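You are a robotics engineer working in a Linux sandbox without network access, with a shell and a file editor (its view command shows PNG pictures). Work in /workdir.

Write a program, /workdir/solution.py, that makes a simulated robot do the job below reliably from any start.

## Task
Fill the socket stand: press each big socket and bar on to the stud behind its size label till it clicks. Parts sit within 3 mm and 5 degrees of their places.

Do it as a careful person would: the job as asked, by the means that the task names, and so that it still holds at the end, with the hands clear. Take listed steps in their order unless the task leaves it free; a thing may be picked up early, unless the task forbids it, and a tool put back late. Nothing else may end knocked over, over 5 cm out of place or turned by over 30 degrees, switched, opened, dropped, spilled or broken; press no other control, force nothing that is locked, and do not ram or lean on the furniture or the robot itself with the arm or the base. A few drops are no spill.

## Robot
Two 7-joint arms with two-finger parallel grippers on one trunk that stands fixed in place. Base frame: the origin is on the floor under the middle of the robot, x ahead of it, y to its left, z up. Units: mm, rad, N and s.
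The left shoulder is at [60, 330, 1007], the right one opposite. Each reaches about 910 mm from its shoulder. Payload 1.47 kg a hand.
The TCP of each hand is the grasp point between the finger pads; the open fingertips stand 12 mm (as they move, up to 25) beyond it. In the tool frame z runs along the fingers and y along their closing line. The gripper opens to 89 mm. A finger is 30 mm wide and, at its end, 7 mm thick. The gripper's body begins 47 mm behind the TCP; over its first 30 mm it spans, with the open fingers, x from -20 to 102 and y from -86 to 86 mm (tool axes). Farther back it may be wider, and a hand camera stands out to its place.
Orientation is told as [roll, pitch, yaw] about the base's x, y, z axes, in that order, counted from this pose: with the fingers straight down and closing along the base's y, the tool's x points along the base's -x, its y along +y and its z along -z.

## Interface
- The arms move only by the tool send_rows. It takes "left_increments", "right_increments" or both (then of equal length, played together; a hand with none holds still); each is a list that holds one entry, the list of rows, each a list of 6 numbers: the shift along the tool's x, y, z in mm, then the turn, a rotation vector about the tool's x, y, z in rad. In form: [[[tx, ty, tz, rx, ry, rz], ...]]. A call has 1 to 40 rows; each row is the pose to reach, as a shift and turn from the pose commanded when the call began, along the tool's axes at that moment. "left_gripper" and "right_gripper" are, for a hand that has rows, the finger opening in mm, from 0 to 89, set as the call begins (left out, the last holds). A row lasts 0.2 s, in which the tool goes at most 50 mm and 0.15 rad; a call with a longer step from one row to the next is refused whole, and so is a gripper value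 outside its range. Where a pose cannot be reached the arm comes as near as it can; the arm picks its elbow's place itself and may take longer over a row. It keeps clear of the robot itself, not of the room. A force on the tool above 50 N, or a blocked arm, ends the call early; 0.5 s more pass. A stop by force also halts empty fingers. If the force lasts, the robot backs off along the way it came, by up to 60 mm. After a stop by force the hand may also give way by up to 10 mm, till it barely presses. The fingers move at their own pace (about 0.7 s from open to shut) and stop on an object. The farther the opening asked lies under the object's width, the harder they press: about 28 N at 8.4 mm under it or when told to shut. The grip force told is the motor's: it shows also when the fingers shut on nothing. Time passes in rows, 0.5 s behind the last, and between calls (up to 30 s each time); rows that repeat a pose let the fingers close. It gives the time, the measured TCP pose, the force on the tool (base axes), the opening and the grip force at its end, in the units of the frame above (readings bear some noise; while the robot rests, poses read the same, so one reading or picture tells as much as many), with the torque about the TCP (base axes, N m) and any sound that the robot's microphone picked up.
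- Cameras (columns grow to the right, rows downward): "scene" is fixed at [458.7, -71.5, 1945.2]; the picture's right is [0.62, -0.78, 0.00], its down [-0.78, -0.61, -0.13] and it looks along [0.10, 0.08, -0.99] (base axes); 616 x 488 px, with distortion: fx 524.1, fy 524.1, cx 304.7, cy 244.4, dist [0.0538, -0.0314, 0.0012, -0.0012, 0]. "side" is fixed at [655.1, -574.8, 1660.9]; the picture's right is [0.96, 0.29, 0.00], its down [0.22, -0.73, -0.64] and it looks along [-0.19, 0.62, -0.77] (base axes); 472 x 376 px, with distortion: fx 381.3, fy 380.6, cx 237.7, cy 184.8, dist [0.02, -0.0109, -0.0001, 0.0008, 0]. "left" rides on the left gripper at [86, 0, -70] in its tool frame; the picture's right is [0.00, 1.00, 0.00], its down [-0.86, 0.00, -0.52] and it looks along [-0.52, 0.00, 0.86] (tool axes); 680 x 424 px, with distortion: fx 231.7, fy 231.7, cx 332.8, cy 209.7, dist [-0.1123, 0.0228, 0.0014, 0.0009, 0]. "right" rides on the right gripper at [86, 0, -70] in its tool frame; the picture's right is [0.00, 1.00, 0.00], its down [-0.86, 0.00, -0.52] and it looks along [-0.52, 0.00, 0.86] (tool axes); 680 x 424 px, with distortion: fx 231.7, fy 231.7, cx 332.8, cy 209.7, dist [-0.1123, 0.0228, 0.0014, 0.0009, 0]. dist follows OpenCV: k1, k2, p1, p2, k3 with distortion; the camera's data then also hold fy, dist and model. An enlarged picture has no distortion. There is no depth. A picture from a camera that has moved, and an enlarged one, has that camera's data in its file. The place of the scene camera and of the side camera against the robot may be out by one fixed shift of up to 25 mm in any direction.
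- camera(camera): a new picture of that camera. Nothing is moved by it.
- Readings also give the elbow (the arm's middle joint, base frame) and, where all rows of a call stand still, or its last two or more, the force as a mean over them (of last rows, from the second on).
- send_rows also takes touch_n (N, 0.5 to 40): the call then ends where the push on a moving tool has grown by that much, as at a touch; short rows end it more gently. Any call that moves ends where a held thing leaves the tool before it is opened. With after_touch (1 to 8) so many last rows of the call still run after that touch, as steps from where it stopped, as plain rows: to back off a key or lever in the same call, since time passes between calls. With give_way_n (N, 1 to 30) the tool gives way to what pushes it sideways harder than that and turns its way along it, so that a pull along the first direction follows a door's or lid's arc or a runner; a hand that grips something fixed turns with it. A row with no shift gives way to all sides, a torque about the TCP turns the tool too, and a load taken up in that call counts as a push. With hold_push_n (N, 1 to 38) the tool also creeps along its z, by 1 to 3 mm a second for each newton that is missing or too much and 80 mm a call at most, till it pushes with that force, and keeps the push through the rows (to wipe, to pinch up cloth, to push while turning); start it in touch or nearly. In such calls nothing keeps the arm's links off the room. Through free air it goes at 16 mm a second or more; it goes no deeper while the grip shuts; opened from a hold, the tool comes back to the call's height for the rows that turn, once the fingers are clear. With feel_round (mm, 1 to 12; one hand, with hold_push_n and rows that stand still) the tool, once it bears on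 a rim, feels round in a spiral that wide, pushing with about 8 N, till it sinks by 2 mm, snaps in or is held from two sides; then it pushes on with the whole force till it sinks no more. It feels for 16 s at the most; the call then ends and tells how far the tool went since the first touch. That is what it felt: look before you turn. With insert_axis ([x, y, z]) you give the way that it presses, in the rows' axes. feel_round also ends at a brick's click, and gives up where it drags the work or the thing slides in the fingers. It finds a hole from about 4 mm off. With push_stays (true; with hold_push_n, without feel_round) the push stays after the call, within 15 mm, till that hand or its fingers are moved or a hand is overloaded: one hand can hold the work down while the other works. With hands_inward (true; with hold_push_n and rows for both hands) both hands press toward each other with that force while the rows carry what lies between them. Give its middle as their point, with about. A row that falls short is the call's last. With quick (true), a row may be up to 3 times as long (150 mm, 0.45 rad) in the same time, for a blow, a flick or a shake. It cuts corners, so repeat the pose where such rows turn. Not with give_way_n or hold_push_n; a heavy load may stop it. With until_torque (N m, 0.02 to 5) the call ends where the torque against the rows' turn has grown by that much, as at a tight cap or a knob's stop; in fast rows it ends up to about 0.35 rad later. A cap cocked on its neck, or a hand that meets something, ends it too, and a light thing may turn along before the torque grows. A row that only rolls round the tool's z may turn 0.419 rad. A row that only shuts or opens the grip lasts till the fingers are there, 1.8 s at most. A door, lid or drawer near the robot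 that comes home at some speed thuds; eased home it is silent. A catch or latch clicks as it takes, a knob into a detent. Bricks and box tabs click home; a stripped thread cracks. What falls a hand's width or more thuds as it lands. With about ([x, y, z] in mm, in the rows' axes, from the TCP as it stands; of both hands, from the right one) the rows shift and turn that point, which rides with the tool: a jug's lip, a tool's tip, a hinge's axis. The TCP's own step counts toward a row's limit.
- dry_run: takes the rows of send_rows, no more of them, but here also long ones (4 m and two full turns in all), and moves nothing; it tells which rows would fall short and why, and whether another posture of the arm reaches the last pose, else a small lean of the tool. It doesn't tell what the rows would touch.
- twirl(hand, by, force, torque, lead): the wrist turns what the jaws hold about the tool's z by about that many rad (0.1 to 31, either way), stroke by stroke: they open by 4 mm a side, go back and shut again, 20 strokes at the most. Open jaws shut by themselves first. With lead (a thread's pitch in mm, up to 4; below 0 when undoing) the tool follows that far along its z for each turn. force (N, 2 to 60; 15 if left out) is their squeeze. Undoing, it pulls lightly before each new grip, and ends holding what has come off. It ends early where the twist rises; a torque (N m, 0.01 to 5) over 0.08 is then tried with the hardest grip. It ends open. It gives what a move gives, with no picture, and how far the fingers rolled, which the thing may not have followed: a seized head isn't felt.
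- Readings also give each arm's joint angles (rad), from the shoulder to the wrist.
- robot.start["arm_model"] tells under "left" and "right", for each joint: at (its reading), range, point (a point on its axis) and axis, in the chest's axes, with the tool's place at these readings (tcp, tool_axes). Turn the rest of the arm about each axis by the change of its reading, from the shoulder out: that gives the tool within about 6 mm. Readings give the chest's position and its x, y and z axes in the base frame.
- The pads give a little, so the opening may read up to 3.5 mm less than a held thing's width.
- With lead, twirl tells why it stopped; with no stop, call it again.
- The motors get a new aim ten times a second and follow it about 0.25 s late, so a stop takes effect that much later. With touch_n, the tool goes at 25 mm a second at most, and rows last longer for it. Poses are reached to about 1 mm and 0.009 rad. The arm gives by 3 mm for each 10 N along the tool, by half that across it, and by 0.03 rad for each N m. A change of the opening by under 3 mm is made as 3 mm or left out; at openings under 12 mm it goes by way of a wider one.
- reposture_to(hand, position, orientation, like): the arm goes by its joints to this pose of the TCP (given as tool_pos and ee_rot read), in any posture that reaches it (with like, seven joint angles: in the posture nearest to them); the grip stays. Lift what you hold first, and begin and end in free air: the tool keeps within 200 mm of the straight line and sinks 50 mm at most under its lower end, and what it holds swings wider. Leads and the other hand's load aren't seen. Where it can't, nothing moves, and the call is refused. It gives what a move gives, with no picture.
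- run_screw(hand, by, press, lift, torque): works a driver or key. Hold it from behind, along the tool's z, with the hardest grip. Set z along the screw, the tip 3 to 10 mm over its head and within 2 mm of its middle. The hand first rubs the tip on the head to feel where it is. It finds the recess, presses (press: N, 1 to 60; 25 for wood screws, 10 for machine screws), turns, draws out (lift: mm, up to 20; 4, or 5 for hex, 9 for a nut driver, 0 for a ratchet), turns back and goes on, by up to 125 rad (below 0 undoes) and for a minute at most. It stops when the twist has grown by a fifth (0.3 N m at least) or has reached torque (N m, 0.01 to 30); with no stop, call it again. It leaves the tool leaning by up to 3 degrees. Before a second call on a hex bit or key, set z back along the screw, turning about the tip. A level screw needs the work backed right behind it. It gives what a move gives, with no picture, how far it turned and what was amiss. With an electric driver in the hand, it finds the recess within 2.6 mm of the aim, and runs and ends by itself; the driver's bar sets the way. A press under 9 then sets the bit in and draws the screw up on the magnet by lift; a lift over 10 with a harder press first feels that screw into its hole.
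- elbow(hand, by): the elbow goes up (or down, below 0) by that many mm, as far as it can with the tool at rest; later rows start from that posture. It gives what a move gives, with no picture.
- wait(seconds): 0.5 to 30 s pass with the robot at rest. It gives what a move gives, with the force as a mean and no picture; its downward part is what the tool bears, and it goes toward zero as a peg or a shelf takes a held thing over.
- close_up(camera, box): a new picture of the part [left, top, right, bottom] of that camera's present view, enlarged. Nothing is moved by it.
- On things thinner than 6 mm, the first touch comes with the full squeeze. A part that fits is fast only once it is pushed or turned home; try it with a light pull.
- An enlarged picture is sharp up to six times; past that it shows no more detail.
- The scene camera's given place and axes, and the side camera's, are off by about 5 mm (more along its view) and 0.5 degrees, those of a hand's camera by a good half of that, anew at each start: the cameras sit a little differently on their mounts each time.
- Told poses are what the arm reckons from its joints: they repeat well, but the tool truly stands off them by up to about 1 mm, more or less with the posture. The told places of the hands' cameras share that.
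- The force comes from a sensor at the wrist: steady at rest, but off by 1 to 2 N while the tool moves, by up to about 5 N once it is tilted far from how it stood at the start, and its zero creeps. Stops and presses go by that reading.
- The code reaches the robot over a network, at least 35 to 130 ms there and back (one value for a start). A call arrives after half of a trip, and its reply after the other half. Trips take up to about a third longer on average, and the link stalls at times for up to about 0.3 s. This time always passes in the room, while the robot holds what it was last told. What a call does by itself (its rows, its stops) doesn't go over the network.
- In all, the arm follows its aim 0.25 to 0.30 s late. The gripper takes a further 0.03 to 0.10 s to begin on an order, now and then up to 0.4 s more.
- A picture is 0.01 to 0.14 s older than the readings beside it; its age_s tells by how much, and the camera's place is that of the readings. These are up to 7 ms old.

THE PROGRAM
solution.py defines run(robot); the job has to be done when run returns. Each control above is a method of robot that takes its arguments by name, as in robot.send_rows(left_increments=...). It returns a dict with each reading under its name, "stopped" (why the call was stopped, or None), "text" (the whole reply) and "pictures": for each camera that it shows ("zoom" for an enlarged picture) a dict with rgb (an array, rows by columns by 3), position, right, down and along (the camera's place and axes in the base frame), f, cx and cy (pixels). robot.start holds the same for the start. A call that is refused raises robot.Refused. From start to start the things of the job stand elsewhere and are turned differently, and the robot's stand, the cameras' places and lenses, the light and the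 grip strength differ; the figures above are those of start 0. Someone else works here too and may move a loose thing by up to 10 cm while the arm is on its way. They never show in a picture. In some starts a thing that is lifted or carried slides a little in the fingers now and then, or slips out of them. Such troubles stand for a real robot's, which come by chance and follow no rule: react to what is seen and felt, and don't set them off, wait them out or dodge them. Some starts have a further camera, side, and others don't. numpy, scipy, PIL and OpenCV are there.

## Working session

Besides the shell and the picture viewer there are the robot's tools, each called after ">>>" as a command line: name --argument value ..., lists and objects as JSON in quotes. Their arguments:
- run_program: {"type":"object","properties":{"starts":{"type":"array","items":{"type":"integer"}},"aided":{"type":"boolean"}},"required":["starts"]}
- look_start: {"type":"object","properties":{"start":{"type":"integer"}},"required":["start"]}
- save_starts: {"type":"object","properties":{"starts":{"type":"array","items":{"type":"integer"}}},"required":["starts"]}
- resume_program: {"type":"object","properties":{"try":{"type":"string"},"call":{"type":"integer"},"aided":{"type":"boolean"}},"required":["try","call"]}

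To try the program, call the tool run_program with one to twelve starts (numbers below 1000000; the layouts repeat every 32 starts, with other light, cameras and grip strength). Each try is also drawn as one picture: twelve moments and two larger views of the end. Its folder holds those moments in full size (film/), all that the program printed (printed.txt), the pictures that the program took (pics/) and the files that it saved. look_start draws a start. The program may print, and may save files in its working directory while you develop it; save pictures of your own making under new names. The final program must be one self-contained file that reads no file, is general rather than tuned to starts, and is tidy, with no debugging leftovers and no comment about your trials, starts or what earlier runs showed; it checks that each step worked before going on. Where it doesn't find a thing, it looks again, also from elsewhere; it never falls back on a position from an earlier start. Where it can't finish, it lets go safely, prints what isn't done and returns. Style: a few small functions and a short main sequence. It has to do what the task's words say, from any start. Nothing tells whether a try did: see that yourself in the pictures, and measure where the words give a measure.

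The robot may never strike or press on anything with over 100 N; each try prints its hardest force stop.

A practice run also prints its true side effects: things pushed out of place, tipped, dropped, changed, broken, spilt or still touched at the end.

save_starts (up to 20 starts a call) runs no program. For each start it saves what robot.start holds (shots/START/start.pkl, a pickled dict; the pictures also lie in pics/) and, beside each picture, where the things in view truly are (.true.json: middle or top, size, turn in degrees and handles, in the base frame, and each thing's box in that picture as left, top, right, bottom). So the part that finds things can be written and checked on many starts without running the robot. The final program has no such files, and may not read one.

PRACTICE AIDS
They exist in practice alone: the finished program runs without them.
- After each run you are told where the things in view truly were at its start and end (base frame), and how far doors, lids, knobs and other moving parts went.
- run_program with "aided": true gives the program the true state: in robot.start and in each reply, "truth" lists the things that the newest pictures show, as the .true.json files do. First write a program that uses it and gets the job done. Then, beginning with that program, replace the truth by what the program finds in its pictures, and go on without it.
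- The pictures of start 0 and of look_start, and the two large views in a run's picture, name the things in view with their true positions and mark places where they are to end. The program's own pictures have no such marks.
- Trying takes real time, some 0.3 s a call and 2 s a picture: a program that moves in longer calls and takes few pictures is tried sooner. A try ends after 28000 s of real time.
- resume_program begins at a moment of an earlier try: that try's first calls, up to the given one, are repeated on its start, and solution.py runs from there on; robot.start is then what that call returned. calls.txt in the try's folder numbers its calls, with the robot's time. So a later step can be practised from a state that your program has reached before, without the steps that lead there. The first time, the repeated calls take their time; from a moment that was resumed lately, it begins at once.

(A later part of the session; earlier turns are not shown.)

```bash
cd /workdir; sed -n 1,330p src/d_job.py
```

```text
# ---------------------------------------------------------------- knowing where things are

CLEAR = 190         # this far over the bench, an empty hand passes over everything


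class Cell:
    """The two arms and what is known of the bench, the stand and the parts."""

    def __init__(self, robot):
        self.robot, self.parts = robot, socket_set()
        self.arms = [Arm(robot, 'left'), Arm(robot, 'right')]
        self.bench = 900.       # a first guess; measured at the stand
        self.clutter = self.room = None     # maps of other things' heights, and of the flat room round each place
        self.first_views = None
        self.random = np.random.default_rng(0)

    def waiting(self):
        return [part for part in self.parts if not part.seated]

    def missing(self):
        return [part for part in self.waiting() if part.foot is None]

    def stud(self, arm, part):
        return placed(arm.stand, [*part.stud, SEAT_Z])

    def terrain(self, arm, without=None):
        heights = self.clutter.copy()
        for height, corners in [(LABEL_Z, outline(arm.stand, STAND_HALF)),
                                *((SEAT_Z, outline(arm.stand, (175, 13), (0, row))) for row in ROWS)]:
            cv2.fillConvexPoly(heights, np.int32(corners[:, :2] - CORNER)[:, ::-1].copy(), height)
        columns = [(self.stud(arm, part), 8, STUD_Z) for part in self.parts if part is not without or part.astray]
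        columns += [(self.stud(arm, part), part.radius, SEAT_Z + part.length) for part in self.parts if part.seated]
        for part in self.waiting():
            if part.foot is not None and part is not without:
                columns += [(point, part.radius, point[2] - self.bench + (6 if part.upright else part.radius))
                            for point in core(part, part.foot, part.axis)]
        for point, radius, height in sorted(columns, key=lambda column: column[2]):
            cv2.circle(heights, np.int32((point[:2] - CORNER).round())[::-1].tolist(), round(radius), round(height), -1)
        return Terrain(heights, self.bench)

    def travel(self, arm, goal, gap):
        """Takes an empty hand to a pose, over all that stands in the way."""
        route = self.terrain(arm).route(arm, arm.pose, goal, np.vstack([hand_points(gap), hand_points(arm.opening())]))
        arm.rise(route[0, 2])
        arm.go(route[1:], gap=gap)

    def make_room(self, arm=None):
        """Parks every other arm, and this one too if it is cramped."""
        for other in self.arms:
            if other.cramped() or other is not arm and np.abs(other.pose - other.rest).max() > 5:
                other.park(self.bench + CLEAR)


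def calibrate(cell, arm, near):
    """Finds the stand and the error of the hand's camera together, from the labels seen from four sides."""
    cell.make_room(arm)
    bearing, views, frames = arm.bearing(near), [], []
    for turn, pitch, back in ((-90, 0, 170), (0, 25, 40), (0, 45, 170), (90, 0, 170)):
        arm.go(np.r_[near[:3] - back * heading(bearing) + 175 * UP, bearing + turn, pitch], gap=89)
        views.append(arm.look(near[:3] - 30 * heading(bearing), 1.6))
        _, near = rough_stand(views[-1], cell.parts, near, 45, near[3] + np.arange(-6, 7))
        frames.append(near)
    arm.wood = bench_colour(views, near)
    views = [View(view.picture, arm.mount, arm.wood) for view in views]
    pairs = [find_labels(view, cell.parts, frame) for view, frame in zip(views, frames)]
    if min(map(len, pairs)) < 3:
        raise Setback("the stand's labels are not seen")

    def errors(x):
        return np.concatenate([x[:3] / 10, x[3:6]] + [label_errors(view.remount(x[:6]), found, x[6:])
                                                     for view, found in zip(views, pairs)])

    fit = least_squares(errors, np.r_[arm.mount, near], loss='soft_l1', f_scale=.3)
    if np.percentile(np.abs(fit.fun), 85) > 1:
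        raise Setback('the views of the stand do not agree')
    arm.mount, arm.stand = fit.x[:6], fit.x[6:]


def find_stand(cell):
    """Finds the stand from above, or failing that with a hand's camera, and then exactly with each hand."""
    cell.make_room()
    middle = np.array([580, 0, cell.bench])
    for arm in [None, *cell.arms]:
        if arm is None:
            view = View(cell.robot.camera(camera='scene')['pictures']['scene'])
        else:
            cell.make_room(arm)
            arm.go(eye_poses([middle + (-60, arm.shoulder[1] / 3, 420)], [0], 35), gap=89)
            view = arm.look(middle, 1)
        fit, near = rough_stand(view, cell.parts, middle, 300, range(0, 360, 4))
        if fit > .4:
            break
    else:
        raise Setback('the stand is not seen')
    for arm in cell.arms:
        calibrate(cell, arm, near)
    cell.bench = np.mean([arm.stand[2] for arm in cell.arms])


def sight_stand(cell, arm, views, reach):
    """The stand's frame as these views put it, within reach of where it was."""
    _, near = max((rough_stand(view, cell.parts, arm.stand, reach, arm.stand[3] + np.arange(-reach, reach + 1, 9) / 3)
                   for view in views), key=lambda found: found[0])
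    if np.linalg.norm(outline(near, STAND_HALF) - outline(arm.stand, STAND_HALF), axis=1).min() < 5:
        near = arm.stand
    seen = [(view, pairs) for view in views for pairs in [find_labels(view, cell.parts, near, 5)] if pairs]

    def errors(x):
        return np.concatenate([(x - near) * (.1, .1, 9, 1), *(label_errors(view, pairs, x) for view, pairs in seen)])

    return least_squares(errors, near, loss='soft_l1', f_scale=.3).x


def sweep(cell, arm, shift):
    """Pictures of an arm's half of the bench, each place from several sides."""
    cell.make_room(arm)
    arm.rise(cell.bench + CLEAR)
    views = []
    for x, pitch, across in ((450, 16, (1, 3, 5)), (700, 28, (5, 3, 1)), (580, 20, (1, 3, 5))):
        for y in across:
            pose = eye_poses([(x + shift[0], y * 90 * np.sign(arm.shoulder[1]) + shift[1], cell.bench + 340)], [0], pitch)[0]
            arm.go(pose, gap=89)
            views.append(arm.look(pose[:3] + tool_axes(pose) @ (38, 0, 227), 1.7))
    return views


def bench_grid(cell):
    return lattice(*(corner + np.arange(1.5, size, 4) for corner, size in zip(CORNER, MAP_SIZE)), [cell.bench])[:, :, 0]


def on_stand(cell, points):
    stand = cell.arms[0].stand
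    return (np.abs((points - stand[:3]) @ heading(stand[3] + np.array([0, 90])).T) < np.array(STAND_HALF) + 6).all(-1)


def likely_places(views, kind, grid, allowed, most):
    """Where, on a level grid, the views agree on a small patch of that kind."""
    like = cv2.blur(overhead(views, kind, grid, 1.5), (3, 3))
    like = cv2.morphologyEx(like, cv2.MORPH_TOPHAT, np.ones((11, 11))) * allowed
    return grid[like > max(.06, np.sort(like, None)[-most])]


def assign(cell, found, astray):
    """Gives each missing part the best of its sightings that does not run into another part."""
    for score, part, foot, axis in sorted(found, key=lambda f: -f[0] * (.7 if f[1].colour == 'white' else 1)):
        doubted = any(np.linalg.norm(foot - place) < 15 for place in part.doubted)
        taken = [(other, other.foot, other.axis) for other in cell.parts if other.foot is not None]
        if score > .2 and part.foot is None and not doubted and not any(overlap((part, foot, axis), other) for other in taken):
            part.foot, part.axis, part.astray = foot, axis, astray


def find_on_bench(cell, views):
    grid, found = bench_grid(cell), []
    allowed = ~on_stand(cell, grid) * (cv2.blur(overhead(views, 'bench', grid), (19, 19)) > .3)
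    tops = {length: likely_places(views, 'metal', grid + length * UP, allowed, 2500)[:, :2]
            for length in {part.length for part in cell.missing()}}
    for part in cell.missing():
        bands = likely_places(views, part.colour, grid + 1.7 * part.radius * UP, allowed, 2500)[:, :2]
        for spots in (standing(tops[part.length], cell.bench), lying(part, bands, cell.bench)):
            found += sightings(views, part, spots, (2, 2, 1.5, 1.5, 1.5), 3)
    assign(cell, found, False)


def find_astray(cell, views):
    """Looks for missing parts in any pose, among all that has changed since the first pictures."""
    hidden = [(core(part, part.foot - 6 * part.axis, part.axis * 1.1)[:, None] + (part.radius + 1) * heading(np.arange(0, 360, 30))
               ).reshape(-1, 3) for part in cell.parts if part.seated]
    views = [Change(view, first, cell.bench + LABEL_Z + 4, hidden) for view, first in zip(views, cell.first_views)]
    grid, found = bench_grid(cell), []
    for part in cell.missing():
        bands = np.vstack([likely_places(views, part.colour, grid + height * UP, 1, 40) for height in (18, 26, 34, 42, 52, 64)])
        for slopes in ((-30, -15, 0, 15, 30), (60, 75, 88)):
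            found += sightings(views, part, combine(bands, np.arange(0, 360, 20), slopes), (2, 2, 1.5, 1.5, 1.5, 1.2, 1.2), 3)
    assign(cell, found, True)


def map_bench(cell, views):
    """Maps the other things on the bench, and how much flat room there is round each place."""
    grid = bench_grid(cell)
    known = on_stand(cell, grid)
    for part in cell.parts:
        if part.foot is not None:
            known |= np.linalg.norm(grid[..., None, :2] - core(part, part.foot, part.axis)[:, :2], axis=-1).min(-1) < 30
    bare = overhead(views, 'bench', grid)
    hull = cv2.convexHull(cv2.findNonZero(cv2.erode(np.uint8(bare > .8), disc(4))))
    top = cv2.dilate(cv2.fillConvexPoly(np.zeros(bare.shape, np.uint8), hull, 1), disc(3))
    things = cv2.erode(top & ~known & (overhead(views, 'bench', grid + 15 * UP) < .3), disc(4))
    cell.clutter = 60 * cv2.dilate(things, disc(8)).repeat(4, 0).repeat(4, 1)
    cell.room = 4 * np.minimum(distances(top) - 4, distances(known | (bare > .45)) + 2).repeat(4, 0).repeat(4, 1)


def survey(cell):
    """Finds the stand anew, and every part that is not yet on its stud; looks again from elsewhere for any it misses."""
    views = []
    for arm in cell.arms[::-1]:
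        views += sweep(cell, arm, (0, 0))
        if cell.first_views:
            arm.stand = sight_stand(cell, arm, views[-9:], 108)
    cell.first_views = cell.first_views or list(views)
    for part in cell.parts:
        part.foot, part.axis = cell.stud(cell.arms[0], part) if part.seated else None, UP
    find_on_bench(cell, views)
    if cell.missing():
        find_astray(cell, views)
    if cell.missing():
        for part in cell.missing():
            part.doubted.clear()
        views += [view for arm in cell.arms for view in sweep(cell, arm, cell.random.uniform(-70, 50, 2))]
        find_on_bench(cell, views)
    map_bench(cell, views)


def around(part, like, bench, reach, step):
    """Spots of a part that rests near the place of another, and in the same way."""
    places = lattice(*[np.arange(-reach, reach + 1, step)] * 2).reshape(-1, 2) + (like.foot + 13 * like.axis)[:2]
    return standing(places, bench) if like.upright else lying(part, places, bench, azimuth(like.axis) + np.arange(-2, 3) * reach)


def inspect(cell, part):
    """Takes a close look at a part: is it there, is it that part, and how is its square turned?"""
    arm = min(cell.arms, key=lambda arm: np.linalg.norm(arm.shoulder - part.foot))
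    cell.make_room(arm)
    turns = np.arange(0, 360, 20)
    eyes = part.foot + (160 if part.upright else 60) * heading(turns) + 285 * UP
    poses = eye_poses(eyes, arm.bearing(eyes), 30 - 15 * np.cos(np.radians(turns - arm.bearing(eyes))))
    costs = arm.strain(poses) + np.linalg.norm(poses[:, :3] - arm.pose[:3], axis=1) / 300
    terrain = cell.terrain(arm, part)
    costs += sum(5 * terrain.hides(eyes, part.foot + 8 * UP + part.radius * heading(turns + side)) for side in (-50, 0, 50))
    part.doubted.append(part.foot)
    for pose in poses[np.argsort(costs)[[0, 3, 6]]]:
        cell.travel(arm, pose, 89)
        view = arm.look(part.foot + part.axis * part.length / 2, 3.2 if part.length > 100 else 4)
        found = [seen for other in cell.waiting()
                 for seen in sightings([view], other, around(other, part, cell.bench, 12, 3), (2, 1.5, 1, .8, .7, .7), 1)]
        score, other, foot, axis = max(found, key=lambda f: f[0] * (1.2 if f[1] is part else 1), default=(0,) * 4)
        if score < (.25 if part.upright else .2):
            continue
        yaw, sure = read_digits(view, other, foot, axis) if part.upright else (0, 1)
        if sure > .7:
            part.doubted.pop()
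            part.foot, part.axis, part.astray = other.foot, other.axis, other.astray
            other.foot, other.axis, other.astray, other.yaw = foot, axis, False, yaw
            return other
    raise Setback(f'{part.name} is not where it was')


# ---------------------------------------------------------------- planning

LET_GO_BY = 6
HOVER = 45
HANGS = (6.5, 10.5)     # this far above home, a part has found its stud but is turned against it
# Where a part is tried on its stud: shifted along and across the pads, and turned.
PROBES = [(0, 0, 0), (2.5, 0, 0), (-2.5, 0, 0), (0, 2.5, 0), (0, -2.5, 0), (0, 0, 6), (0, 0, -6), (5, 0, 0), (-5, 0, 0)]


def spare(part):
    """How much wider than a part the fingers stand on their way down to it; less once it has proved hard to take."""
    return max(12 - 2 * max(part.setbacks - 1, 0), 7)


def upright_grasps(part):
    """Grasps of an upright part, with its rim level with the TCP."""
    place = part.foot + (part.length + 1 - 12 * part.is_bar) * part.axis
    return combine([place], np.arange(0, 360, 5), (0, 10, 20, 30, -10, -20))


def lying_grasp(part, bench, turn, pitch, along=None):
    """The grasp of a lying part, turned so far from its heading, with the pads as low as they can go."""
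    tip, slant = fingertip(part.length if turn % 180 else 2 * part.radius), np.radians(pitch)
    held = part.foot + (along or part.length / (2 if turn % 180 else 2.2)) * part.axis
    low = max(bench + 2.5, held[2] - (6 if part.astray else part.radius))
    height = low + tip * np.cos(slant) + 15 * abs(np.sin(slant))
    yaw = azimuth(part.axis) + turn
    back = 0 if along else (height - held[2]) * np.tan(slant)
    return np.r_[(held - back * heading(yaw))[:2], height, yaw, pitch]


def righting_grasps(part, bench):
    """The two grasps from which a quarter turn of pitch stands a lying part on its foot."""
    return np.array([lying_grasp(part, bench, turn, pitch, max(29, part.length / 2 + 7)) for turn, pitch in ((0, -30), (180, 60))])


def rate(arm, terrain, poses, points):
    """The cost of each pose for coming down on it from above."""
    costs = np.maximum(arm.strain(poses), arm.strain(raised(poses, HOVER)))
    fine = np.isfinite(costs)
    if fine.any():
        costs[fine] += terrain.crowding(arm, poses[fine], points)
    return costs


def stud_poses(arm, stand, part, grip):
    """The four poses that hold the part home on its stud."""
    return arm.unwound(grip.poses(placed(stand, [*part.stud, SEAT_Z]), stand[3] - grip.turn + np.arange(0, 360, 90)))


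def bench_pose(cell, arm, terrain, part, grip):
    """The best pose for setting a held part down where its next step is easy, or None."""
    spots = lattice(np.arange(300, 800, 20), np.arange(-600, 601, 20), [cell.bench]).reshape(-1, 3)
    room = look_up(np.minimum(distances(terrain.heights == 0), cell.room), spots)
    flat = grip.axis[2] < .7

    def stretch(taker, points):
        return np.maximum(np.linalg.norm(points - taker.shoulder, axis=-1) - (540 if flat else 630), 0) ** 2 / 3000

    costs = stretch(arm, spots) if flat else np.min(
        [stretch(taker, spots) + stretch(taker, cell.stud(taker, part)) for taker in cell.arms], 0)
    costs += np.maximum(70 - room, 0) / 8 + np.linalg.norm(spots - part.foot, axis=1) / 150
    costs[room < part.length / 2 * flat + 25] = np.inf
    best = np.argsort(costs)[:120]
    yaws = np.tile(np.arange(0, 360, 20), len(best))
    spots, costs = spots[best].repeat(18, 0), costs[best].repeat(18)
    if flat:
        axes = heading(yaws + azimuth(grip.axis))
        spots = spots + part.radius * UP - part.length / 2 * axes
        after = [righting_grasps(replace(part, foot=foot, axis=axis, astray=False), cell.bench)[0] for foot, axis in zip(spots, axes)]
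        costs += np.minimum(rate(arm, terrain, arm.unwound(after), hand_points(2 * part.radius + 12)), 30)
    poses = arm.unwound(grip.poses(spots, yaws))
    costs += rate(arm, terrain, raised(poses, 5), hand_points(grip.width(part) + 12))
    return poses[costs.argmin()] if np.isfinite(costs.min()) else None


@dataclass
class Way:
    """A way to take a part one step on."""
    cost: float
    arm: Arm
    grasp: np.ndarray
    step: str           # 'seat' it, 'stand' it on the bench or 'lay' it there
```

```bash
cd /workdir; sed -n 330,700p src/d_job.py; cat src/z_debug.py
```

```text
    step: str           # 'seat' it, 'stand' it on the bench or 'lay' it there
    goal: np.ndarray = None


def lying_ways(cell, arm, terrain, part):
    ways = [] if part.astray else [Way(0, arm, grasp, 'stand') for grasp in righting_grasps(part, cell.bench)]
    ways += [Way(7 + abs(pitch) / 30 + 3 * part.relays + turn % 180 / 30, arm, lying_grasp(part, cell.bench, turn, pitch), 'lay')
             for turn in range(0, 360, 90 if part.length < 80 else 180) for pitch in (-30, -15, 0, 15, 30, 45)]
    for way in ways:
        way.grasp = arm.unwound(way.grasp)
        way.cost += rate(arm, terrain, way.grasp[None], hand_points(Grip.of(part, way.grasp).width(part) + spare(part)))[0]
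    return ways


def upright_ways(cell, arm, terrain, part):
    grasps = arm.unwound(upright_grasps(part))
    costs = rate(arm, terrain, grasps, hand_points(2 * part.radius + spare(part))) + (grasps[:, 4] / 16) ** 2
    grasps, costs = grasps[np.isfinite(costs)], costs[np.isfinite(costs)]
    ways = [Way(cost + 10 + 3 * part.relays, arm, grasp, 'stand') for cost, grasp in zip(costs, grasps)]
    if ways and not part.astray:
        homes = np.vstack([stud_poses(arm, arm.stand, part, Grip.of(part, grasp)) for grasp in grasps])
        costs = costs.repeat(4) + rate(arm, terrain, homes, hand_points(2 * part.radius + LET_GO_BY))
        ways += [Way(cost, arm, grasp, 'seat', home) for cost, grasp, home in zip(costs, grasps.repeat(4, 0), homes)]
    return ways


def plan(cell, part):
    """The cheapest way to take a part one step on; dear ones are taken only after it has had to wait."""
    terrains = {arm: cell.terrain(arm, part) for arm in cell.arms}
    ways = [way for arm in cell.arms for way in (upright_ways if part.upright else lying_ways)(cell, arm, terrains[arm], part)
            if way.cost < 12 + 8 * part.setbacks]
    for _ in range(12):
        if not ways:
            break
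        best = min(ways, key=lambda way: way.cost)
        arm, grip = best.arm, Grip.of(part, best.grasp).levelled(best.step != 'lay')
        if best.goal is None:
            best.goal = bench_pose(cell, arm, terrains[arm], part, grip)
        if best.goal is not None:
            cell.make_room(arm)
            route = terrains[arm].route(arm, best.grasp, best.goal, grip.points(part))
            if arm.reaches(np.vstack([raised(best.grasp, HOVER), best.grasp, route])):
                return best
        ways = [way for way in ways if (way.arm, way.step) != (arm, best.step) or np.abs(way.grasp - best.grasp)[3:].max() > 8]
    raise Blocked(f'no clear way to take {part.name}')


# ---------------------------------------------------------------- handling

def aim(arm, part):
    """Checks from just above a part that it is still there; gives how far off it stands."""
    view = arm.look(part.foot + part.axis * part.length / 2, 2.5)
    if part.upright:
        seen = sightings([view], part, around(part, part, arm.stand[2], 6, 2), (1.5, 1, .8, .7, .7, .7), 1)
        if seen and seen[0][0] > .18:
            return seen[0][2] - part.foot
    elif not view.sample(view.likeness('bench'), core(part, part.foot, part.axis)[None]).mean() > .6:
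        return np.zeros(3)
    raise Setback(f'{part.name} is gone')


def pick(cell, arm, part, grasp):
    """Closes the fingers on a part and gives how it sits in them."""
    width = Grip.of(part, grasp).width(part)
    cell.travel(arm, raised(grasp, HOVER), width + spare(part))
    off = np.zeros(3) if part.astray else aim(arm, part)
    grasp, part.foot = grasp + np.r_[off, 0, 0], part.foot + off
    arm.settle()
    arm.go(raised(grasp, HOVER - 10))
    if arm.move(grasp, stride=5, touch_n=5) and arm.pose[2] > grasp[2] + 3:
        raise Setback(f'the fingers met something over {part.name}')
    arm.set_gap(0)
    if not -4.5 - 2 * (part.radius - part.top_radius) < arm.opening() - width < 2 + 3 * part.astray:
        raise Setback(f'the fingers did not close on {part.name}')
    grip = Grip.of(part, np.r_[arm.measured()[:4], grasp[4]])
    grip.foot[1] = -grip.axis[1] * part.length / 2
    return grip


def carry(cell, arm, part, grip, goal):
    arm.go(cell.terrain(arm, part).route(arm, arm.pose, goal, grip.points(part)), stride=20)


def let_go(arm, by):
    arm.set_gap(arm.opening() + by)
    arm.go(raised(arm.pose, HOVER))


def set_down(cell, arm, part, grip, goal):
    carry(cell, arm, part, grip, raised(goal, 20))
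    arm.move(raised(goal, -15), stride=2, touch_n=3)
    turn = Rotation.from_euler('z', goal[3], degrees=True)
    part.foot, part.axis, part.astray = goal[:3] + turn.apply(grip.foot), turn.apply(grip.axis), False
    let_go(arm, 12)


def push(arm, zero, force, lowest):
    """Presses down step by step, giving way sideways, until a click, that force or that height."""
    while not arm.clicked and arm.force()[2] - zero[2] < force and arm.measured()[2] > lowest:
        if arm.move(arm.pose + np.r_[.3 * (arm.force() - zero)[:2], -2.5, 0, 0], stride=1.5):
            break


def relax(arm):
    arm.move(raised(arm.pose, arm.measured()[2] - arm.pose[2]))


def enter(arm, pose):
    """Lowers the part towards this pose with less force than would slide it in the fingers; gives the height left.

    A part that hangs on the stud's chamfer is turned to and fro until its square drops in.
    """
    arm.go([raised(arm.pose, pose[2] + 22 - arm.pose[2]), raised(pose, 22)])
    zero = arm.force()
    arm.move(pose, stride=2, touch_n=3)
    push(arm, zero, 7.5, pose[2])
    for turn in (4, -4, 8, -8, 0):
        if not arm.clicked and HANGS[0] < arm.measured()[2] - pose[2] < HANGS[1]:
            arm.go(np.r_[arm.pose[:3], pose[3] + turn, pose[4]])
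            push(arm, zero, 7.5, pose[2])
    return arm.measured()[2] - pose[2], zero


def engage(arm, home):
    """Gets the part over its stud, trying near by where it rests on the top, and pushes as hard as the grip holds."""
    spots = [np.r_[home[:3] + x * heading(home[3]) + y * heading(home[3] + 90), home[3] + turn, home[4]]
             for x, y, turn in PROBES]
    heights = []
    for spot in spots:
        height, zero = enter(arm, spot)
        heights.append(height)
        if arm.clicked or height < max(HANGS[1], max(heights) - 5):
            break
    else:
        height, zero = enter(arm, spots[np.argmin(heights)])
        if height > np.median(heights) - 2.5:
            return False
    push(arm, zero, 21, arm.measured()[2] - min(height + 2, 10))
    relax(arm)
    return True


def press(arm, part, top):
    """Presses on the rim of a part that stands on its stud, with the fingertips; gives how far it stays up."""
    edge = tool_axes(arm.pose) @ (-15 * np.sign(round(arm.pose[4] / 10)), 0, 25)
    home = np.r_[top - edge, arm.pose[3:]]
    arm.set_gap(max(2 * part.rim - 9, 3))
    arm.settle()
    arm.go(raised(home, 15))
    zero = arm.force()
    arm.move(raised(home, -4), stride=2, touch_n=3)
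    push(arm, zero, 32, home[2] - 4)
    height = arm.measured()[2] - home[2]
    relax(arm)
    arm.move(raised(home, 15), gap=2 * part.radius + LET_GO_BY)
    return height


def seat(cell, arm, part, grip, home):
    carry(cell, arm, part, grip, raised(home, 30))
    stand = sight_stand(cell, arm, [arm.look(cell.stud(arm, part) + 25 * UP, 1.7)], 0)
    home = min(stud_poses(arm, stand, part, grip), key=lambda pose: abs(pose[3] - home[3]))
    arm.settle()
    arm.clicked = False
    if not engage(arm, home):
        arm.go(raised(arm.pose, 25), stride=5)
        raise Setback(f'{part.name} does not go on its stud')
    let_go(arm, LET_GO_BY)
    height = 0 if arm.clicked else press(arm, part, placed(stand, [*part.stud, SEAT_Z + part.length]))
    part.seated = arm.clicked or abs(height) < 1
    if not part.seated:
        raise Setback(f'{part.name} did not click')


def advance(cell, part):
    """Takes a part one step on: on to its stud if it can be, else upright or to a better place."""
    if not part.astray:
        part = inspect(cell, part)
    way = plan(cell, part)
    grip = pick(cell, way.arm, part, way.grasp)
    taken = way.arm.pose
    try:
        (seat if way.step == 'seat' else set_down)(cell, way.arm, part, grip.levelled(way.step != 'lay'), way.goal)
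    except Setback:
        if way.arm.holding():
            set_down(cell, way.arm, part, grip, taken)
        raise
    part.relays = part.relays + 1 if part.upright == (grip.axis[2] > .7) else 0


def let_all_go(cell):
    for arm in cell.arms:
        if arm.holding():
            arm.move(raised(arm.pose, cell.bench + 25 - arm.pose[2]), stride=5, touch_n=3)
        if arm.gap == 0:
            arm.set_gap(max(arm.opening() + LET_GO_BY, 30))
    cell.make_room()


def fill(cell):
    """Works through the parts that are known, small ones first, until a setback calls for a new look at the bench."""
    while known := [part for part in cell.waiting() if part.foot is not None and part.setbacks < 8 and part.relays < 5]:
        part = min(known, key=lambda part: (part.setbacks // 2 - 2 * part.astray + part.waited, part.length // 50, not part.upright))
        try:
            advance(cell, part)
        except Blocked:
            part.setbacks += 1
            part.waited += 1
        except Setback:
            part.setbacks += 1
            raise


def run(robot):
    cell, fruitless = Cell(robot), 0
    while cell.waiting() and fruitless < 6:
        left = len(cell.waiting())
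        try:
            if cell.first_views is None:
                find_stand(cell)
            survey(cell)
            fill(cell)
        except (Setback, robot.Refused) as trouble:
            print(trouble)
        let_all_go(cell)
        fruitless = fruitless + 1 if len(cell.waiting()) == left else 0
    print('Not on their studs:', [part.name for part in cell.waiting()] or 'none')


# ---- development logging
import pickle as _pk, time as _tm, traceback as _tb, builtins as _bi, sys as _sys
np.set_printoptions(precision=1,suppress=True,linewidth=200)
_NAMES=['short ten','short twelve','short thirteen','short fourteen','short fifteen','short seventeen','short nineteen','short twenty-two','deep thirteen','deep seventeen','deep nineteen','deep twenty-one','deep twenty-four','short half-inch bar','long half-inch bar']
_SHORT=dict(zip(_NAMES,[p.name for p in socket_set()])); _SHORT['socket stand']='stand'
_lines=[]; _said=[]
def _p(*a): _lines.append(' '.join(map(str,a)))
def print(*a): _p('!!',*a); _said.append('#%d '%_spy.n+' '.join(map(str,a))[:70])
class _Spy:
    def __init__(s,r): s._r=r; s.start=r.start; s.Refused=r.Refused; s.n=0; s.pics=0; s.clock=0; s.truth={}; s.fresh=set(); s.verbose=False; s.held=None; s.note(r.start); s.lowelbow=2000; s.grip=None
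    def note(s,rep):
        if rep.get('truth'): s.fresh=set()
        for t in rep.get('truth') or []:
            n=_SHORT.get(t['name'].replace(' millimetre socket',''),t['name']); o=s.truth.get(n)
            if o is not None and n!=s.held and (np.linalg.norm(np.subtract(o['centre'],t['centre']))>(1.5 if n=='stand' else 4)): _p('   [truth] %s moved %s -> %s tilt %s yaw %s->%s (call %d)'%(n,o['centre'],t['centre'],t['tilt'],o['yaw'],t['yaw'],s.n))
            s.truth[n]=t; s.fresh.add(n)
    def __getattr__(s,name):
        f=getattr(s._r,name)
        def g(**kw):
            rep=f(**kw); s.n+=1; s.clock=rep.get('clock',s.clock); s.note(rep); s.last=rep
            if name in('close_up','camera'): s.pics+=1
            side='left' if 'left_increments' in kw else 'right'
            if name=='send_rows':
                s.lowelbow=min(s.lowelbow,rep[side+'_elbow'][2])
                if s.verbose or rep.get('heard') or (rep['stopped'] and ('touch_n' not in kw or 'held' in rep['stopped'])): _p('      #%d'%s.n,np.array(rep[side+'_tool_pos']),'F',np.array(rep[side+'_contact_force']),'gap',rep[side+'_finger_gap'],str(rep['stopped'] or '')[:170],rep.get('heard') or '')
                if 'short' in rep['text']: _p('      #%d SHORT'%s.n,[l[:200] for l in rep['text'].split('\n') if 'short' in l],rep[side+'_joint angles'])
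            elif rep.get('heard'): _p('      #%d heard'%s.n,rep['heard'])
            if name=='dry_run' and 'every row is in reach' not in rep['text']: _p('      dry:',rep['text'].strip()[:260].replace('\n',' '))
            return rep
        return g
_spy=None; _log=[]; _cell=[]
def _wrap(name,before=None,after=None,owner=None):
    f=getattr(owner,name) if owner else globals().get(name)
    if f is None: return
    def g(*a,**k):
        if before: before(*a,**k)
        r=f(*a,**k)
        if after: after(r,*a,**k)
        return r
    if owner: setattr(owner,name,g)
    else: globals()[name]=g
def _tr(part):
    t=_spy.truth.get(part.name)
    if t is None or part.foot is None: return ''
    return 'err %s yaw %.1f tilt %s'%(part.foot+part.axis*part.length/2-t['centre'],wrap(part.yaw-t['yaw'],90),t['tilt'])
def _pack(v):
    p={k:x for k,x in v.picture.items() if k!='rgb'}; p['jpg']=cv2.imencode('.png',v.picture['rgb'])[1]; p['mount']=getattr(v,'mount_',np.zeros(6)); p['wood']=getattr(v,'wood_',WOOD); return p
def _looked(v,arm,point,zoom):
    v.mount_=arm.mount.copy(); v.wood_=arm.wood; who=_sys._getframe(2).f_code.co_name
    if who not in('sweep',): _log.append(dict(kind=who,n=_spy.n,view=_pack(v),side=arm.side,stand=arm.stand,pose=arm.measured(),part=_spy.held,truth=dict(_spy.truth),fresh=set(_spy.fresh),grip=_spy.grip,bench=_cell[0].bench,gap=arm.opening()))
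_wrap('look',after=_looked,owner=Arm)
_wrap('__init__',after=lambda r,c,robot:_cell.append(c),owner=Cell)
def _surveyed(r,cell,views):
    _p('survey #%d t=%.0f:'%(_spy.n,_spy.clock),' '.join(p.name+('?' if p.foot is None else '(ASTRAY)' if p.astray else '' if p.upright else '(L)')+';' for p in cell.waiting()))
    for p in cell.waiting():
        t=_spy.truth.get(p.name)
        if t and p.foot is None: _p('   SURVEY MISS',p.name,t['centre'],t['tilt'])
        elif t and np.linalg.norm(p.foot+p.axis*p.length/2-t['centre'])>5: _p('   SURVEY BAD',p.name,_tr(p))
    _log.append(dict(kind='survey',n=_spy.n,views=[_pack(v) for v in views],stands=[a.stand for a in cell.arms],bench=cell.bench,truth=dict(_spy.truth),seated=[p.seated for p in cell.parts]))
    h=cell.terrain(cell.arms[0]).heights; cv2.imwrite('map%d.png'%_spy.n,np.clip(h*2.,0,255).astype(np.uint8)[::-1,::-1])
_wrap('survey',before=lambda cell:setattr(_spy,'held',None))
_wrap('find_stand',after=lambda r,cell,*a:_p('stand',[a.stand for a in cell.arms],'mounts',[a.mount for a in cell.arms],'wood',[a.wood for a in cell.arms]))
_wrap('map_bench',after=_surveyed)
def _insp(cell,part): _p('== %s #%d t=%.0f'%(part.name,_spy.n,_spy.clock),'ASTRAY %s %s %s'%(part.foot,part.axis*100,_tr(part)) if part.astray else ''); _spy.held=None
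def _insp2(r,cell,part): _p('   seen',r.name,r.foot,'' if r.upright else 'lying %.0f'%azimuth(r.axis),_tr(r))
_wrap('inspect',after=_insp2); _wrap('advance',before=_insp)
def _J(arm): return 'J'+str(np.array(arm.reading[arm.side+'_joint angles']))
def _inhand(arm):
    t=_spy.truth.get(_spy.held); m=arm.measured(); g=_spy.grip; part=[p for p in _cell[0].parts if p.name==_spy.held][0]
    if not t: return ''
    c=placed(m[:4],g['foot']+g['axis']*part.length/2)
    return 'INHAND %s t%s y%d'%((np.array(t['centre'])-c)@np.array([heading(m[3]),heading(m[3]+90),UP]).T,t['tilt'],wrap(t['yaw']-m[3]-g['turn'],90).round())
_wrap('plan',after=lambda r,*a:_p('   plan',r.arm.side,r.grasp,'->',r.goal,r.step,'cost %.0f'%r.cost))
def _picked(r,cell,arm,part,g): _spy.held=part.name; _spy.grip=dict(r.__dict__); _p('   picked #%d gap'%_spy.n,arm.opening(),'off',arm.measured()-arm.pose,_inhand(arm),_J(arm))
_wrap('pick',after=_picked)
_wrap('sight_stand',after=lambda r,cell,arm,views,reach:_p('   stand',r-arm.stand,'labels',len(find_labels(views[0],cell.parts,arm.stand,4)),'off',arm.measured()-arm.pose,len(views)==1 and _inhand(arm),_J(arm)))
def _miss(arm):
    t=_spy.truth.get(_spy.held); st=_spy.truth.get('stand'); part=[p for p in _cell[0].parts if p.name==_spy.held][0]
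    if not t: return ''
    e=np.array(t['centre'])-placed([*st['centre'][:2],900,arm.stand[3]],[*part.stud,SEAT_Z+part.length/2]); m=arm.pose
    return 'TRUE %s t%s y%d'%(e@np.array([heading(m[3]),heading(m[3]+90),UP]).T,t['tilt'],wrap(t['yaw']-arm.stand[3],90).round())
_wrap('enter',after=lambda r,arm,pose:_p('   enter h %.1f'%r[0],'F',arm.force()-r[1],arm.clicked,_miss(arm)))
_wrap('push',before=lambda *a:setattr(_spy,'verbose',True),after=lambda *a:setattr(_spy,'verbose',False))
_wrap('engage',after=lambda r,arm,home:_p('   ENGAGED',_spy.held,r,'click',arm.clicked,'pitch %.0f depth %.1f'%(home[4],arm.measured()[2]-home[2]),_miss(arm)))
_wrap('press',before=lambda arm,part,top:_p('   before press',_miss(arm)),after=lambda r,arm,part,top:(_p('   PRESSED',part.name,r,'click',arm.clicked,_miss(arm)),_said.append('press %s %s'%(part.name,arm.clicked))))
_wrap('let_go',before=lambda arm,by:_p('   let go F',arm.force(),arm.measured(),_J(arm)))
_wrap('lift_elbow',before=lambda arm:abs(arm.joints()[2])>.8 and _p('   elbow',arm.side,_J(arm),arm.pose),after=lambda r,arm:abs(arm.joints()[2])>.7 and _p('   elbow ->',_J(arm)),owner=Arm)
_wrap('cramped',after=lambda r,arm:r and _p('   cramped',arm.side,_J(arm)),owner=Arm)
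_plan=plan
def plan(cell,part):
    try: return _plan(cell,part)
    except Blocked: _p('   BLOCKED',part.name); _said.append('B '+part.name); raise
_run=run
def run(robot):
    global _spy
    _spy=_Spy(robot); t0=_tm.process_time()
    try: _run(_spy)
    except Exception: _p(_tb.format_exc()); _said.append('CRASH '+_tb.format_exc()[-200:])
    if _spy.truth:
        _spy.held=None; _spy.camera(camera='scene'); st=_spy.truth['stand']; yaw=_cell[0].arms[0].stand[3]; fr=[*st['centre'][:2],900,yaw+wrap(st['yaw']-yaw,180)]; bad=[]
        for p in socket_set():
            t=_spy.truth[p.name]; e=np.array(t['centre'])-placed(fr,[*p.stud,SEAT_Z+p.length/2])
            if np.hypot(*e[:2])>3.5 or abs(e[2])>1.1 or t['tilt']>2: bad.append('%s %s t%s'%(p.name,e.round(),t['tilt']))
        _said.append('VERDICT '+('ALL SEATED' if not bad else '; '.join(bad)))
    _said.append('calls %d pics %d clock %.0f cpu %.0f elbow %.0f'%(_spy.n,_spy.pics,_spy.clock,_tm.process_time()-t0,_spy.lowelbow))
    _bi.print(' | '.join(_said[-12:])); open('dbg.txt','w').write('\n'.join(_lines+_said[-2:])+'\n')
    _pk.dump(_log,open('log.pkl','wb'))
```

```bash
cd /workdir; for d in runs/00[5-9]_* runs/01[0-7]_*; do [ -f $d/dbg.txt ] && grep -B3 -H "left the tool\|held thing" $d/dbg.txt | grep -v "^--" | grep "picked\|held\|plan" | grep -v "!!" | cut -c1-190; done | head -70; cat tmp/lg.py; cat tmp/plan32.py
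```

```text
runs/013_start7/dbg.txt-   plan left [467.5 407.9 938.5  15.    0. ] -> [512.1 236.9 955.7 -65.2   0. ] STUD
runs/013_start7/dbg.txt-   picked #92 gap 22.1 err [ 0.7  0.9 -0.5] yaw -2.0 tilt 0 off [ 0.2 -0.5  0.1  0.2 -0. ]
runs/013_start7/dbg.txt:      #93 [ 487.8  332.4 1016.6] F [ 0.4  0.3 -0.1] gap 0.0 stopped in row 9 (left hand): the held thing left the tool; the commanded pose is now the measured one 
runs/013_start7/dbg.txt-   plan left [448.8 356.8 938.5  35.    0. ] -> [ 498.9   18.7  958.1 -117.9    0. ] STUD
runs/013_start7/dbg.txt-   picked #214 gap 26.5 err [ 1.5  0.7 -0.5] yaw -0.5 tilt 0 off [ 1.5  1.4 -0.9 -0.1  0.4]
runs/013_start7/dbg.txt:      #215 [ 477.   172.  1016.3] F [-0.2  0.5 -0.4] gap 0.0 stopped in row 16 (left hand): the held thing left the tool; the commanded pose is now the measured one 
runs/015_start1/dbg.txt-   plan right [699.4 -91.4 963.2  45.   10. ] -> [580.4  73.3 983.1  74.5  10. ] STUD
runs/015_start1/dbg.txt-   picked #421 gap 16.5 off [ 0.1 -0.   0.3  0.2  0.2] INHAND [ 1.4 -0.4  1.4] t0 y-2 J[ 0.3  0.6  0.1  1.2  0.   1.1 -0.4]
runs/015_start1/dbg.txt:      #422 [ 688.1  -77.1 1016.3] F [-0.1  0.7  0. ] gap 0.0 stopped in row 5 (right hand): the held thing left the tool; the commanded pose is now the measured one 
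runs/015_start1/dbg.txt:      #498 [ 587.5   20.1 1074. ] F [-0.2 -0.5  1.4] gap 3.5 stopped in row 3 (left hand): the held thing left the tool; the commanded pose is now the measured one 
runs/015_start1/dbg.txt-   plan right [700.8 -94.4 963.2  40.   10. ] -> [580.4  73.3 983.1  75.   10. ] STUD
runs/015_start1/dbg.txt-   picked #548 gap 16.5 off [ 0.1  0.   0.3 -0.1 -0. ] INHAND [1.4 0.4 1.4] t0 y-2 J[ 0.6  0.7 -0.4  1.2  0.4  1.2 -0.5]
runs/015_start1/dbg.txt:      #549 [ 689.   -79.1 1016.4] F [0.2 0.6 0.4] gap 0.0 stopped in row 5 (right hand): the held thing left the tool; the commanded pose is now the measured one 
runs/015_start2/dbg.txt-   plan right [ 511.9 -155.4  938.    45.     0. ] -> [540.6  54.2 957.7  53.7   0. ] STUD
runs/015_start2/dbg.txt-   picked #98 gap 22.0 off [ 0.3 -0.3  0.5 -0.1  0.3] INHAND [0.9 1.2 1.3] t0 y0 J[ 0.7  0.1 -0.3  2.   0.   1.  -0.4]
runs/015_start2/dbg.txt:      #99 [520.9 -87.9 991.1] F [ 0.4 -0.4 -0.1] gap 0.0 stopped in row 7 (right hand): the held thing left the tool; the commanded pose is now the measured one 
runs/015_start2/dbg.txt-   plan right [ 499.7 -249.6  930.6   58.6  -30. ] -> [ 489.7 -242.1  928.   -60.    60. ] bench
runs/015_start2/dbg.txt-   picked #340 gap 22.0 off [ 0.3 -0.1  0.5  0.   0.2] INHAND [8.5 1.6 1.3] t90 y-29 J[ 2.4 -0.7 -1.8  1.8 -0.8  1.8 -0.2]
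runs/015_start2/dbg.txt:      #341 [ 495.7 -252.1  950.9] F [ 0.6 -0.6 -0.4] gap 0.0 stopped in row 8 (right hand): the held thing left the tool; the commanded pose is now the measured one 
runs/015_start2/dbg.txt-   plan right [ 679.2 -247.4  927.   -65.2   60. ] -> [ 676.8 -262.   942.2  100.   -34. ] bench
runs/015_start2/dbg.txt-   picked #570 gap 16.4 off [-0.2  2.   1.7  0.2 -0.2] INHAND [2.  1.  1.2] t94 y-2 J[ 2.9 -0.8 -2.1  1.6 -1.6  1.8  2.2]
runs/015_start2/dbg.txt:      #571 [ 679.5 -247.   994.5] F [2.4 2.9 0. ] gap 0.0 stopped in row 4 (right hand): the held thing left the tool; the commanded pose is now the measured one 
runs/015_start2/dbg.txt:      #645 [ 589.2  -79.3 1074.3] F [-0.5  0.8  0.5] gap 3.6 stopped in row 3 (right hand): the held thing left the tool; the commanded pose is now the measured one 
runs/015_start2/dbg.txt-   plan right [ 500.  -250.9  930.6   49.9  -30. ] -> [ 489.7 -242.1  928.   -60.    60. ] bench
runs/015_start2/dbg.txt-   picked #720 gap 21.6 off [ 0.4 -0.5  0.4  0.2  0.1] INHAND [8.9 1.9 1.3] t90 y-40 J[ 2.4 -1.2 -1.4  1.7 -1.1  2.2  0.2]
runs/015_start2/dbg.txt:      #721 [ 493.4 -249.6  949.3] F [ 0.5  0.6 -1.1] gap 0.0 stopped in row 11 (right hand): the held thing left the tool; the commanded pose is now the measured one 
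runs/015_start5/dbg.txt-   plan left [680.4 407.4 977.3 -35.   10. ] -> [604.4 -32.9 997.  -58.   10. ] STUD
runs/015_start5/dbg.txt-   picked #677 gap 32.0 off [ 0.1 -0.  -0.1  0.1  0.2] INHAND [-0.1 -0.3  1.5] t0 y0 J[ 2.1 -1.  -1.6  1.4 -1.   1.4 -0.2]
runs/015_start5/dbg.txt:      #681 [ 679.7  404.8 1005.3] F [-0.1  0.3 -0.8] gap 0.0 stopped in row 10 (left hand): the held thing left the tool; the commanded pose is now the measured one 
runs/015_start5/dbg.txt:      #784 [ 605.2  -80.9 1019.5] F [0.4 0.  1.2] gap 3.8 stopped in row 3 (right hand): the held thing left the tool; the commanded pose is now the measured one 
runs/015_start5/dbg.txt-   plan left [680.  407.9 977.3  30.   10. ] -> [604.4 -32.9 997.  -59.5  10. ] STUD
runs/015_start5/dbg.txt-   picked #836 gap 32.0 off [ 0.2  0.   0.6 -0.   0.2] INHAND [0.7 0.1 1.5] t1 y0 J[ 2.1 -1.1 -1.5  1.4 -1.3  1.6  1. ]
runs/015_start5/dbg.txt:      #840 [ 680.9  408.9 1079.9] F [-0.4  0.1 -1. ] gap 0.0 stopped in row 4 (left hand): the held thing left the tool; the commanded pose is now the measured one th
runs/015_start7/dbg.txt-   plan left [500.5 402.3 977.8  -5.    0. ] -> [579.3 225.2 996.4 -50.1   0. ] STUD
runs/015_start7/dbg.txt-   picked #459 gap 23.1 off [ 0.2 -0.6  0.1 -0.1 -0.1] INHAND [0.3 0.  2.1] t0 y-1 J[-0.2 -0.1 -0.   2.1  0.   1.1 -0.3]
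runs/015_start7/dbg.txt:      #460 [ 499.4  401.5 1062.8] F [-0.5  0.4 -0.6] gap 0.0 stopped in row 5 (left hand): the held thing left the tool; the commanded pose is now the measured one 
runs/015_start7/dbg.txt:      #561 [ 565.9   23.9 1020.6] F [-0.7 -0.7  1. ] gap 3.6 stopped in row 3 (right hand): the held thing left the tool; the commanded pose is now the measured one 
runs/015_start7/dbg.txt:      #634 [ 571.5  -21.4 1086.7] F [-0.6 -1.  -0.2] gap 4.0 stopped in row 2 (right hand): the held thing left the tool; the commanded pose is now the measured one 
runs/017_start11/dbg.txt-   plan right [ 492.3 -205.5  938.1  -10.    10. ] -> [584.7  78.8 958.3  57.6  10. ] STUD
runs/017_start11/dbg.txt-   picked #128 gap 22.0 off [ 0.4  0.2  0.1 -0.   0.1] INHAND [0.6 0.6 0.7] t0 y0 J[-0.1 -0.1  0.4  2.3 -0.   0.8  0.5]
runs/017_start11/dbg.txt:      #129 [ 497.5 -190.9 1000.1] F [-0.3  0.   0.3] gap 0.0 stopped in row 5 (right hand): the held thing left the tool; the commanded pose is now the measured one 
runs/017_start11/dbg.txt:      #498 [ 642.6  -81.6 1021.1] F [-0.7 -0.3  2.3] gap 3.4 stopped in row 3 (right hand): the held thing left the tool; the commanded pose is now the measured one 
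runs/017_start3/dbg.txt:      #474 [ 618.2 -128.  1072.7] F [ 0.  -0.1  1.5] gap 3.5 stopped in row 3 (right hand): the held thing left the tool; the commanded pose is now the measured one 
import sys; sys.path.insert(0,'tmp'); from off import *
import glob
def entries(pattern,*kinds):
    for r in sorted(glob.glob('runs/'+pattern)):
        try: log=pickle.load(open(r+'/log.pkl','rb'))
        except FileNotFoundError: continue
        for e in log:
            if e['kind'] in kinds: e['run']=r[5:]; yield e
def view(e): return View(unpack(e['view']),e['view']['mount'],e['view'].get('wood',WOOD))
def montage(ims,cols,w=560,h=350):
    ims=[cv2.resize(np.ascontiguousarray(i),(w,h),interpolation=cv2.INTER_AREA) for i in ims]
    while len(ims)%cols: ims.append(ims[0]*0)
    cv2.imwrite('tmp/m.png',np.vstack([np.hstack(ims[i:i+cols]) for i in range(0,len(ims),cols)]))
def shown(e):
    im=unpack(e['view'])['rgb'][...,::-1].copy(); cv2.putText(im,'%s #%d %s'%(e['run'],e['n'],e['part']),(4,18),0,.6,(0,255,255),2); return im
PARTS={p.name:p for p in socket_set()}
import sys,json,glob; sys.path.insert(0,'tmp'); from off import *
def truth(s):
    seen={}
    for f in glob.glob('shots/%d/pics/*.true.json'%s):
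        for t in json.load(open(f))['things']: seen[t['name'].replace(' millimetre socket','')]=t
    return seen
def setup(s):
    T=truth(s); c=mkcell(); st=T['socket stand']
    for a in c.arms:
        a.stand=np.r_[st['centre'][:2],900,st['yaw']]
        a.reaches=(lambda a:lambda g:np.isfinite(a.strain(a.steps(g,40,10)[-1:])).all() and (np.linalg.norm(a.wrist(np.vstack([np.linspace(p,q,10) for p,q in zip(g,g[1:])]))-a.shoulder,axis=1)<648).all())(a)
    c.ground=[outline(a.stand,STAND_HALF)[:,:2]]; c.clutter=np.zeros(MAP_SIZE,np.uint8)
    for p,n in zip(c.parts,NAMES):
        t=T[n]; p.axis=UP if t['tilt']<45 else heading(t['yaw']); p.foot=np.array(t['centre'])-p.axis*p.length/2; p.yaw=t['yaw']; c.ground.append(core(p,p.foot,p.axis)[:,:2])
    top=cv2.fillConvexPoly(np.zeros(MAP_SIZE,np.uint8),cv2.convexHull(np.int32(np.vstack(c.ground)-CORNER)[:,::-1].copy()),1); c.room=distances(cv2.dilate(top,disc(35)))-16
    return c
if __name__=='__main__':
  import off
  verbose=len(sys.argv)==2
  for s in map(int,sys.argv[1:]):
    c=setup(s); line=[]; t0=time.time(); rng=np.random.default_rng(s); n=[0]
    def advance(c,p):
        try: w=plan(c,p)
        except Blocked: line.append('B:'+p.name); raise
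        g,goal=w.grasp,w.goal; grip=Grip.of(p,g).levelled(w.step!='lay'); n[0]+=1
        if verbose: print('%8s'%p.name,' ' if p.upright else 'L',w.arm.side,g,goal,w.step,w.cost)
        if w.step=='seat':
            p.seated=True
            if abs(g[4])>=20: line.append('%s@%d'%(p.name,g[4]))
        else:
            turn=Rotation.from_euler('z',goal[3],degrees=True); was=p.upright; p.foot,p.axis=goal[:3]+turn.apply(grip.foot),turn.apply(grip.axis); p.relays=p.relays+1 if was==p.upright else 0; p.yaw=goal[3]+grip.turn+(0 if was else rng.uniform(0,90))
            line.append(('relay ' if was else 'up%d '%g[4] if p.upright else 'lay%d '%wrap(g[3]-azimuth(p.axis)-g[3]+goal[3]).round())+p.name)
    off.advance=advance; off.fill(c)
    print(s,n[0],'%.0fs'%(time.time()-t0),', '.join(line),'LEFT '+str([p.name for p in c.waiting()]) if c.waiting() else '',flush=True)
```

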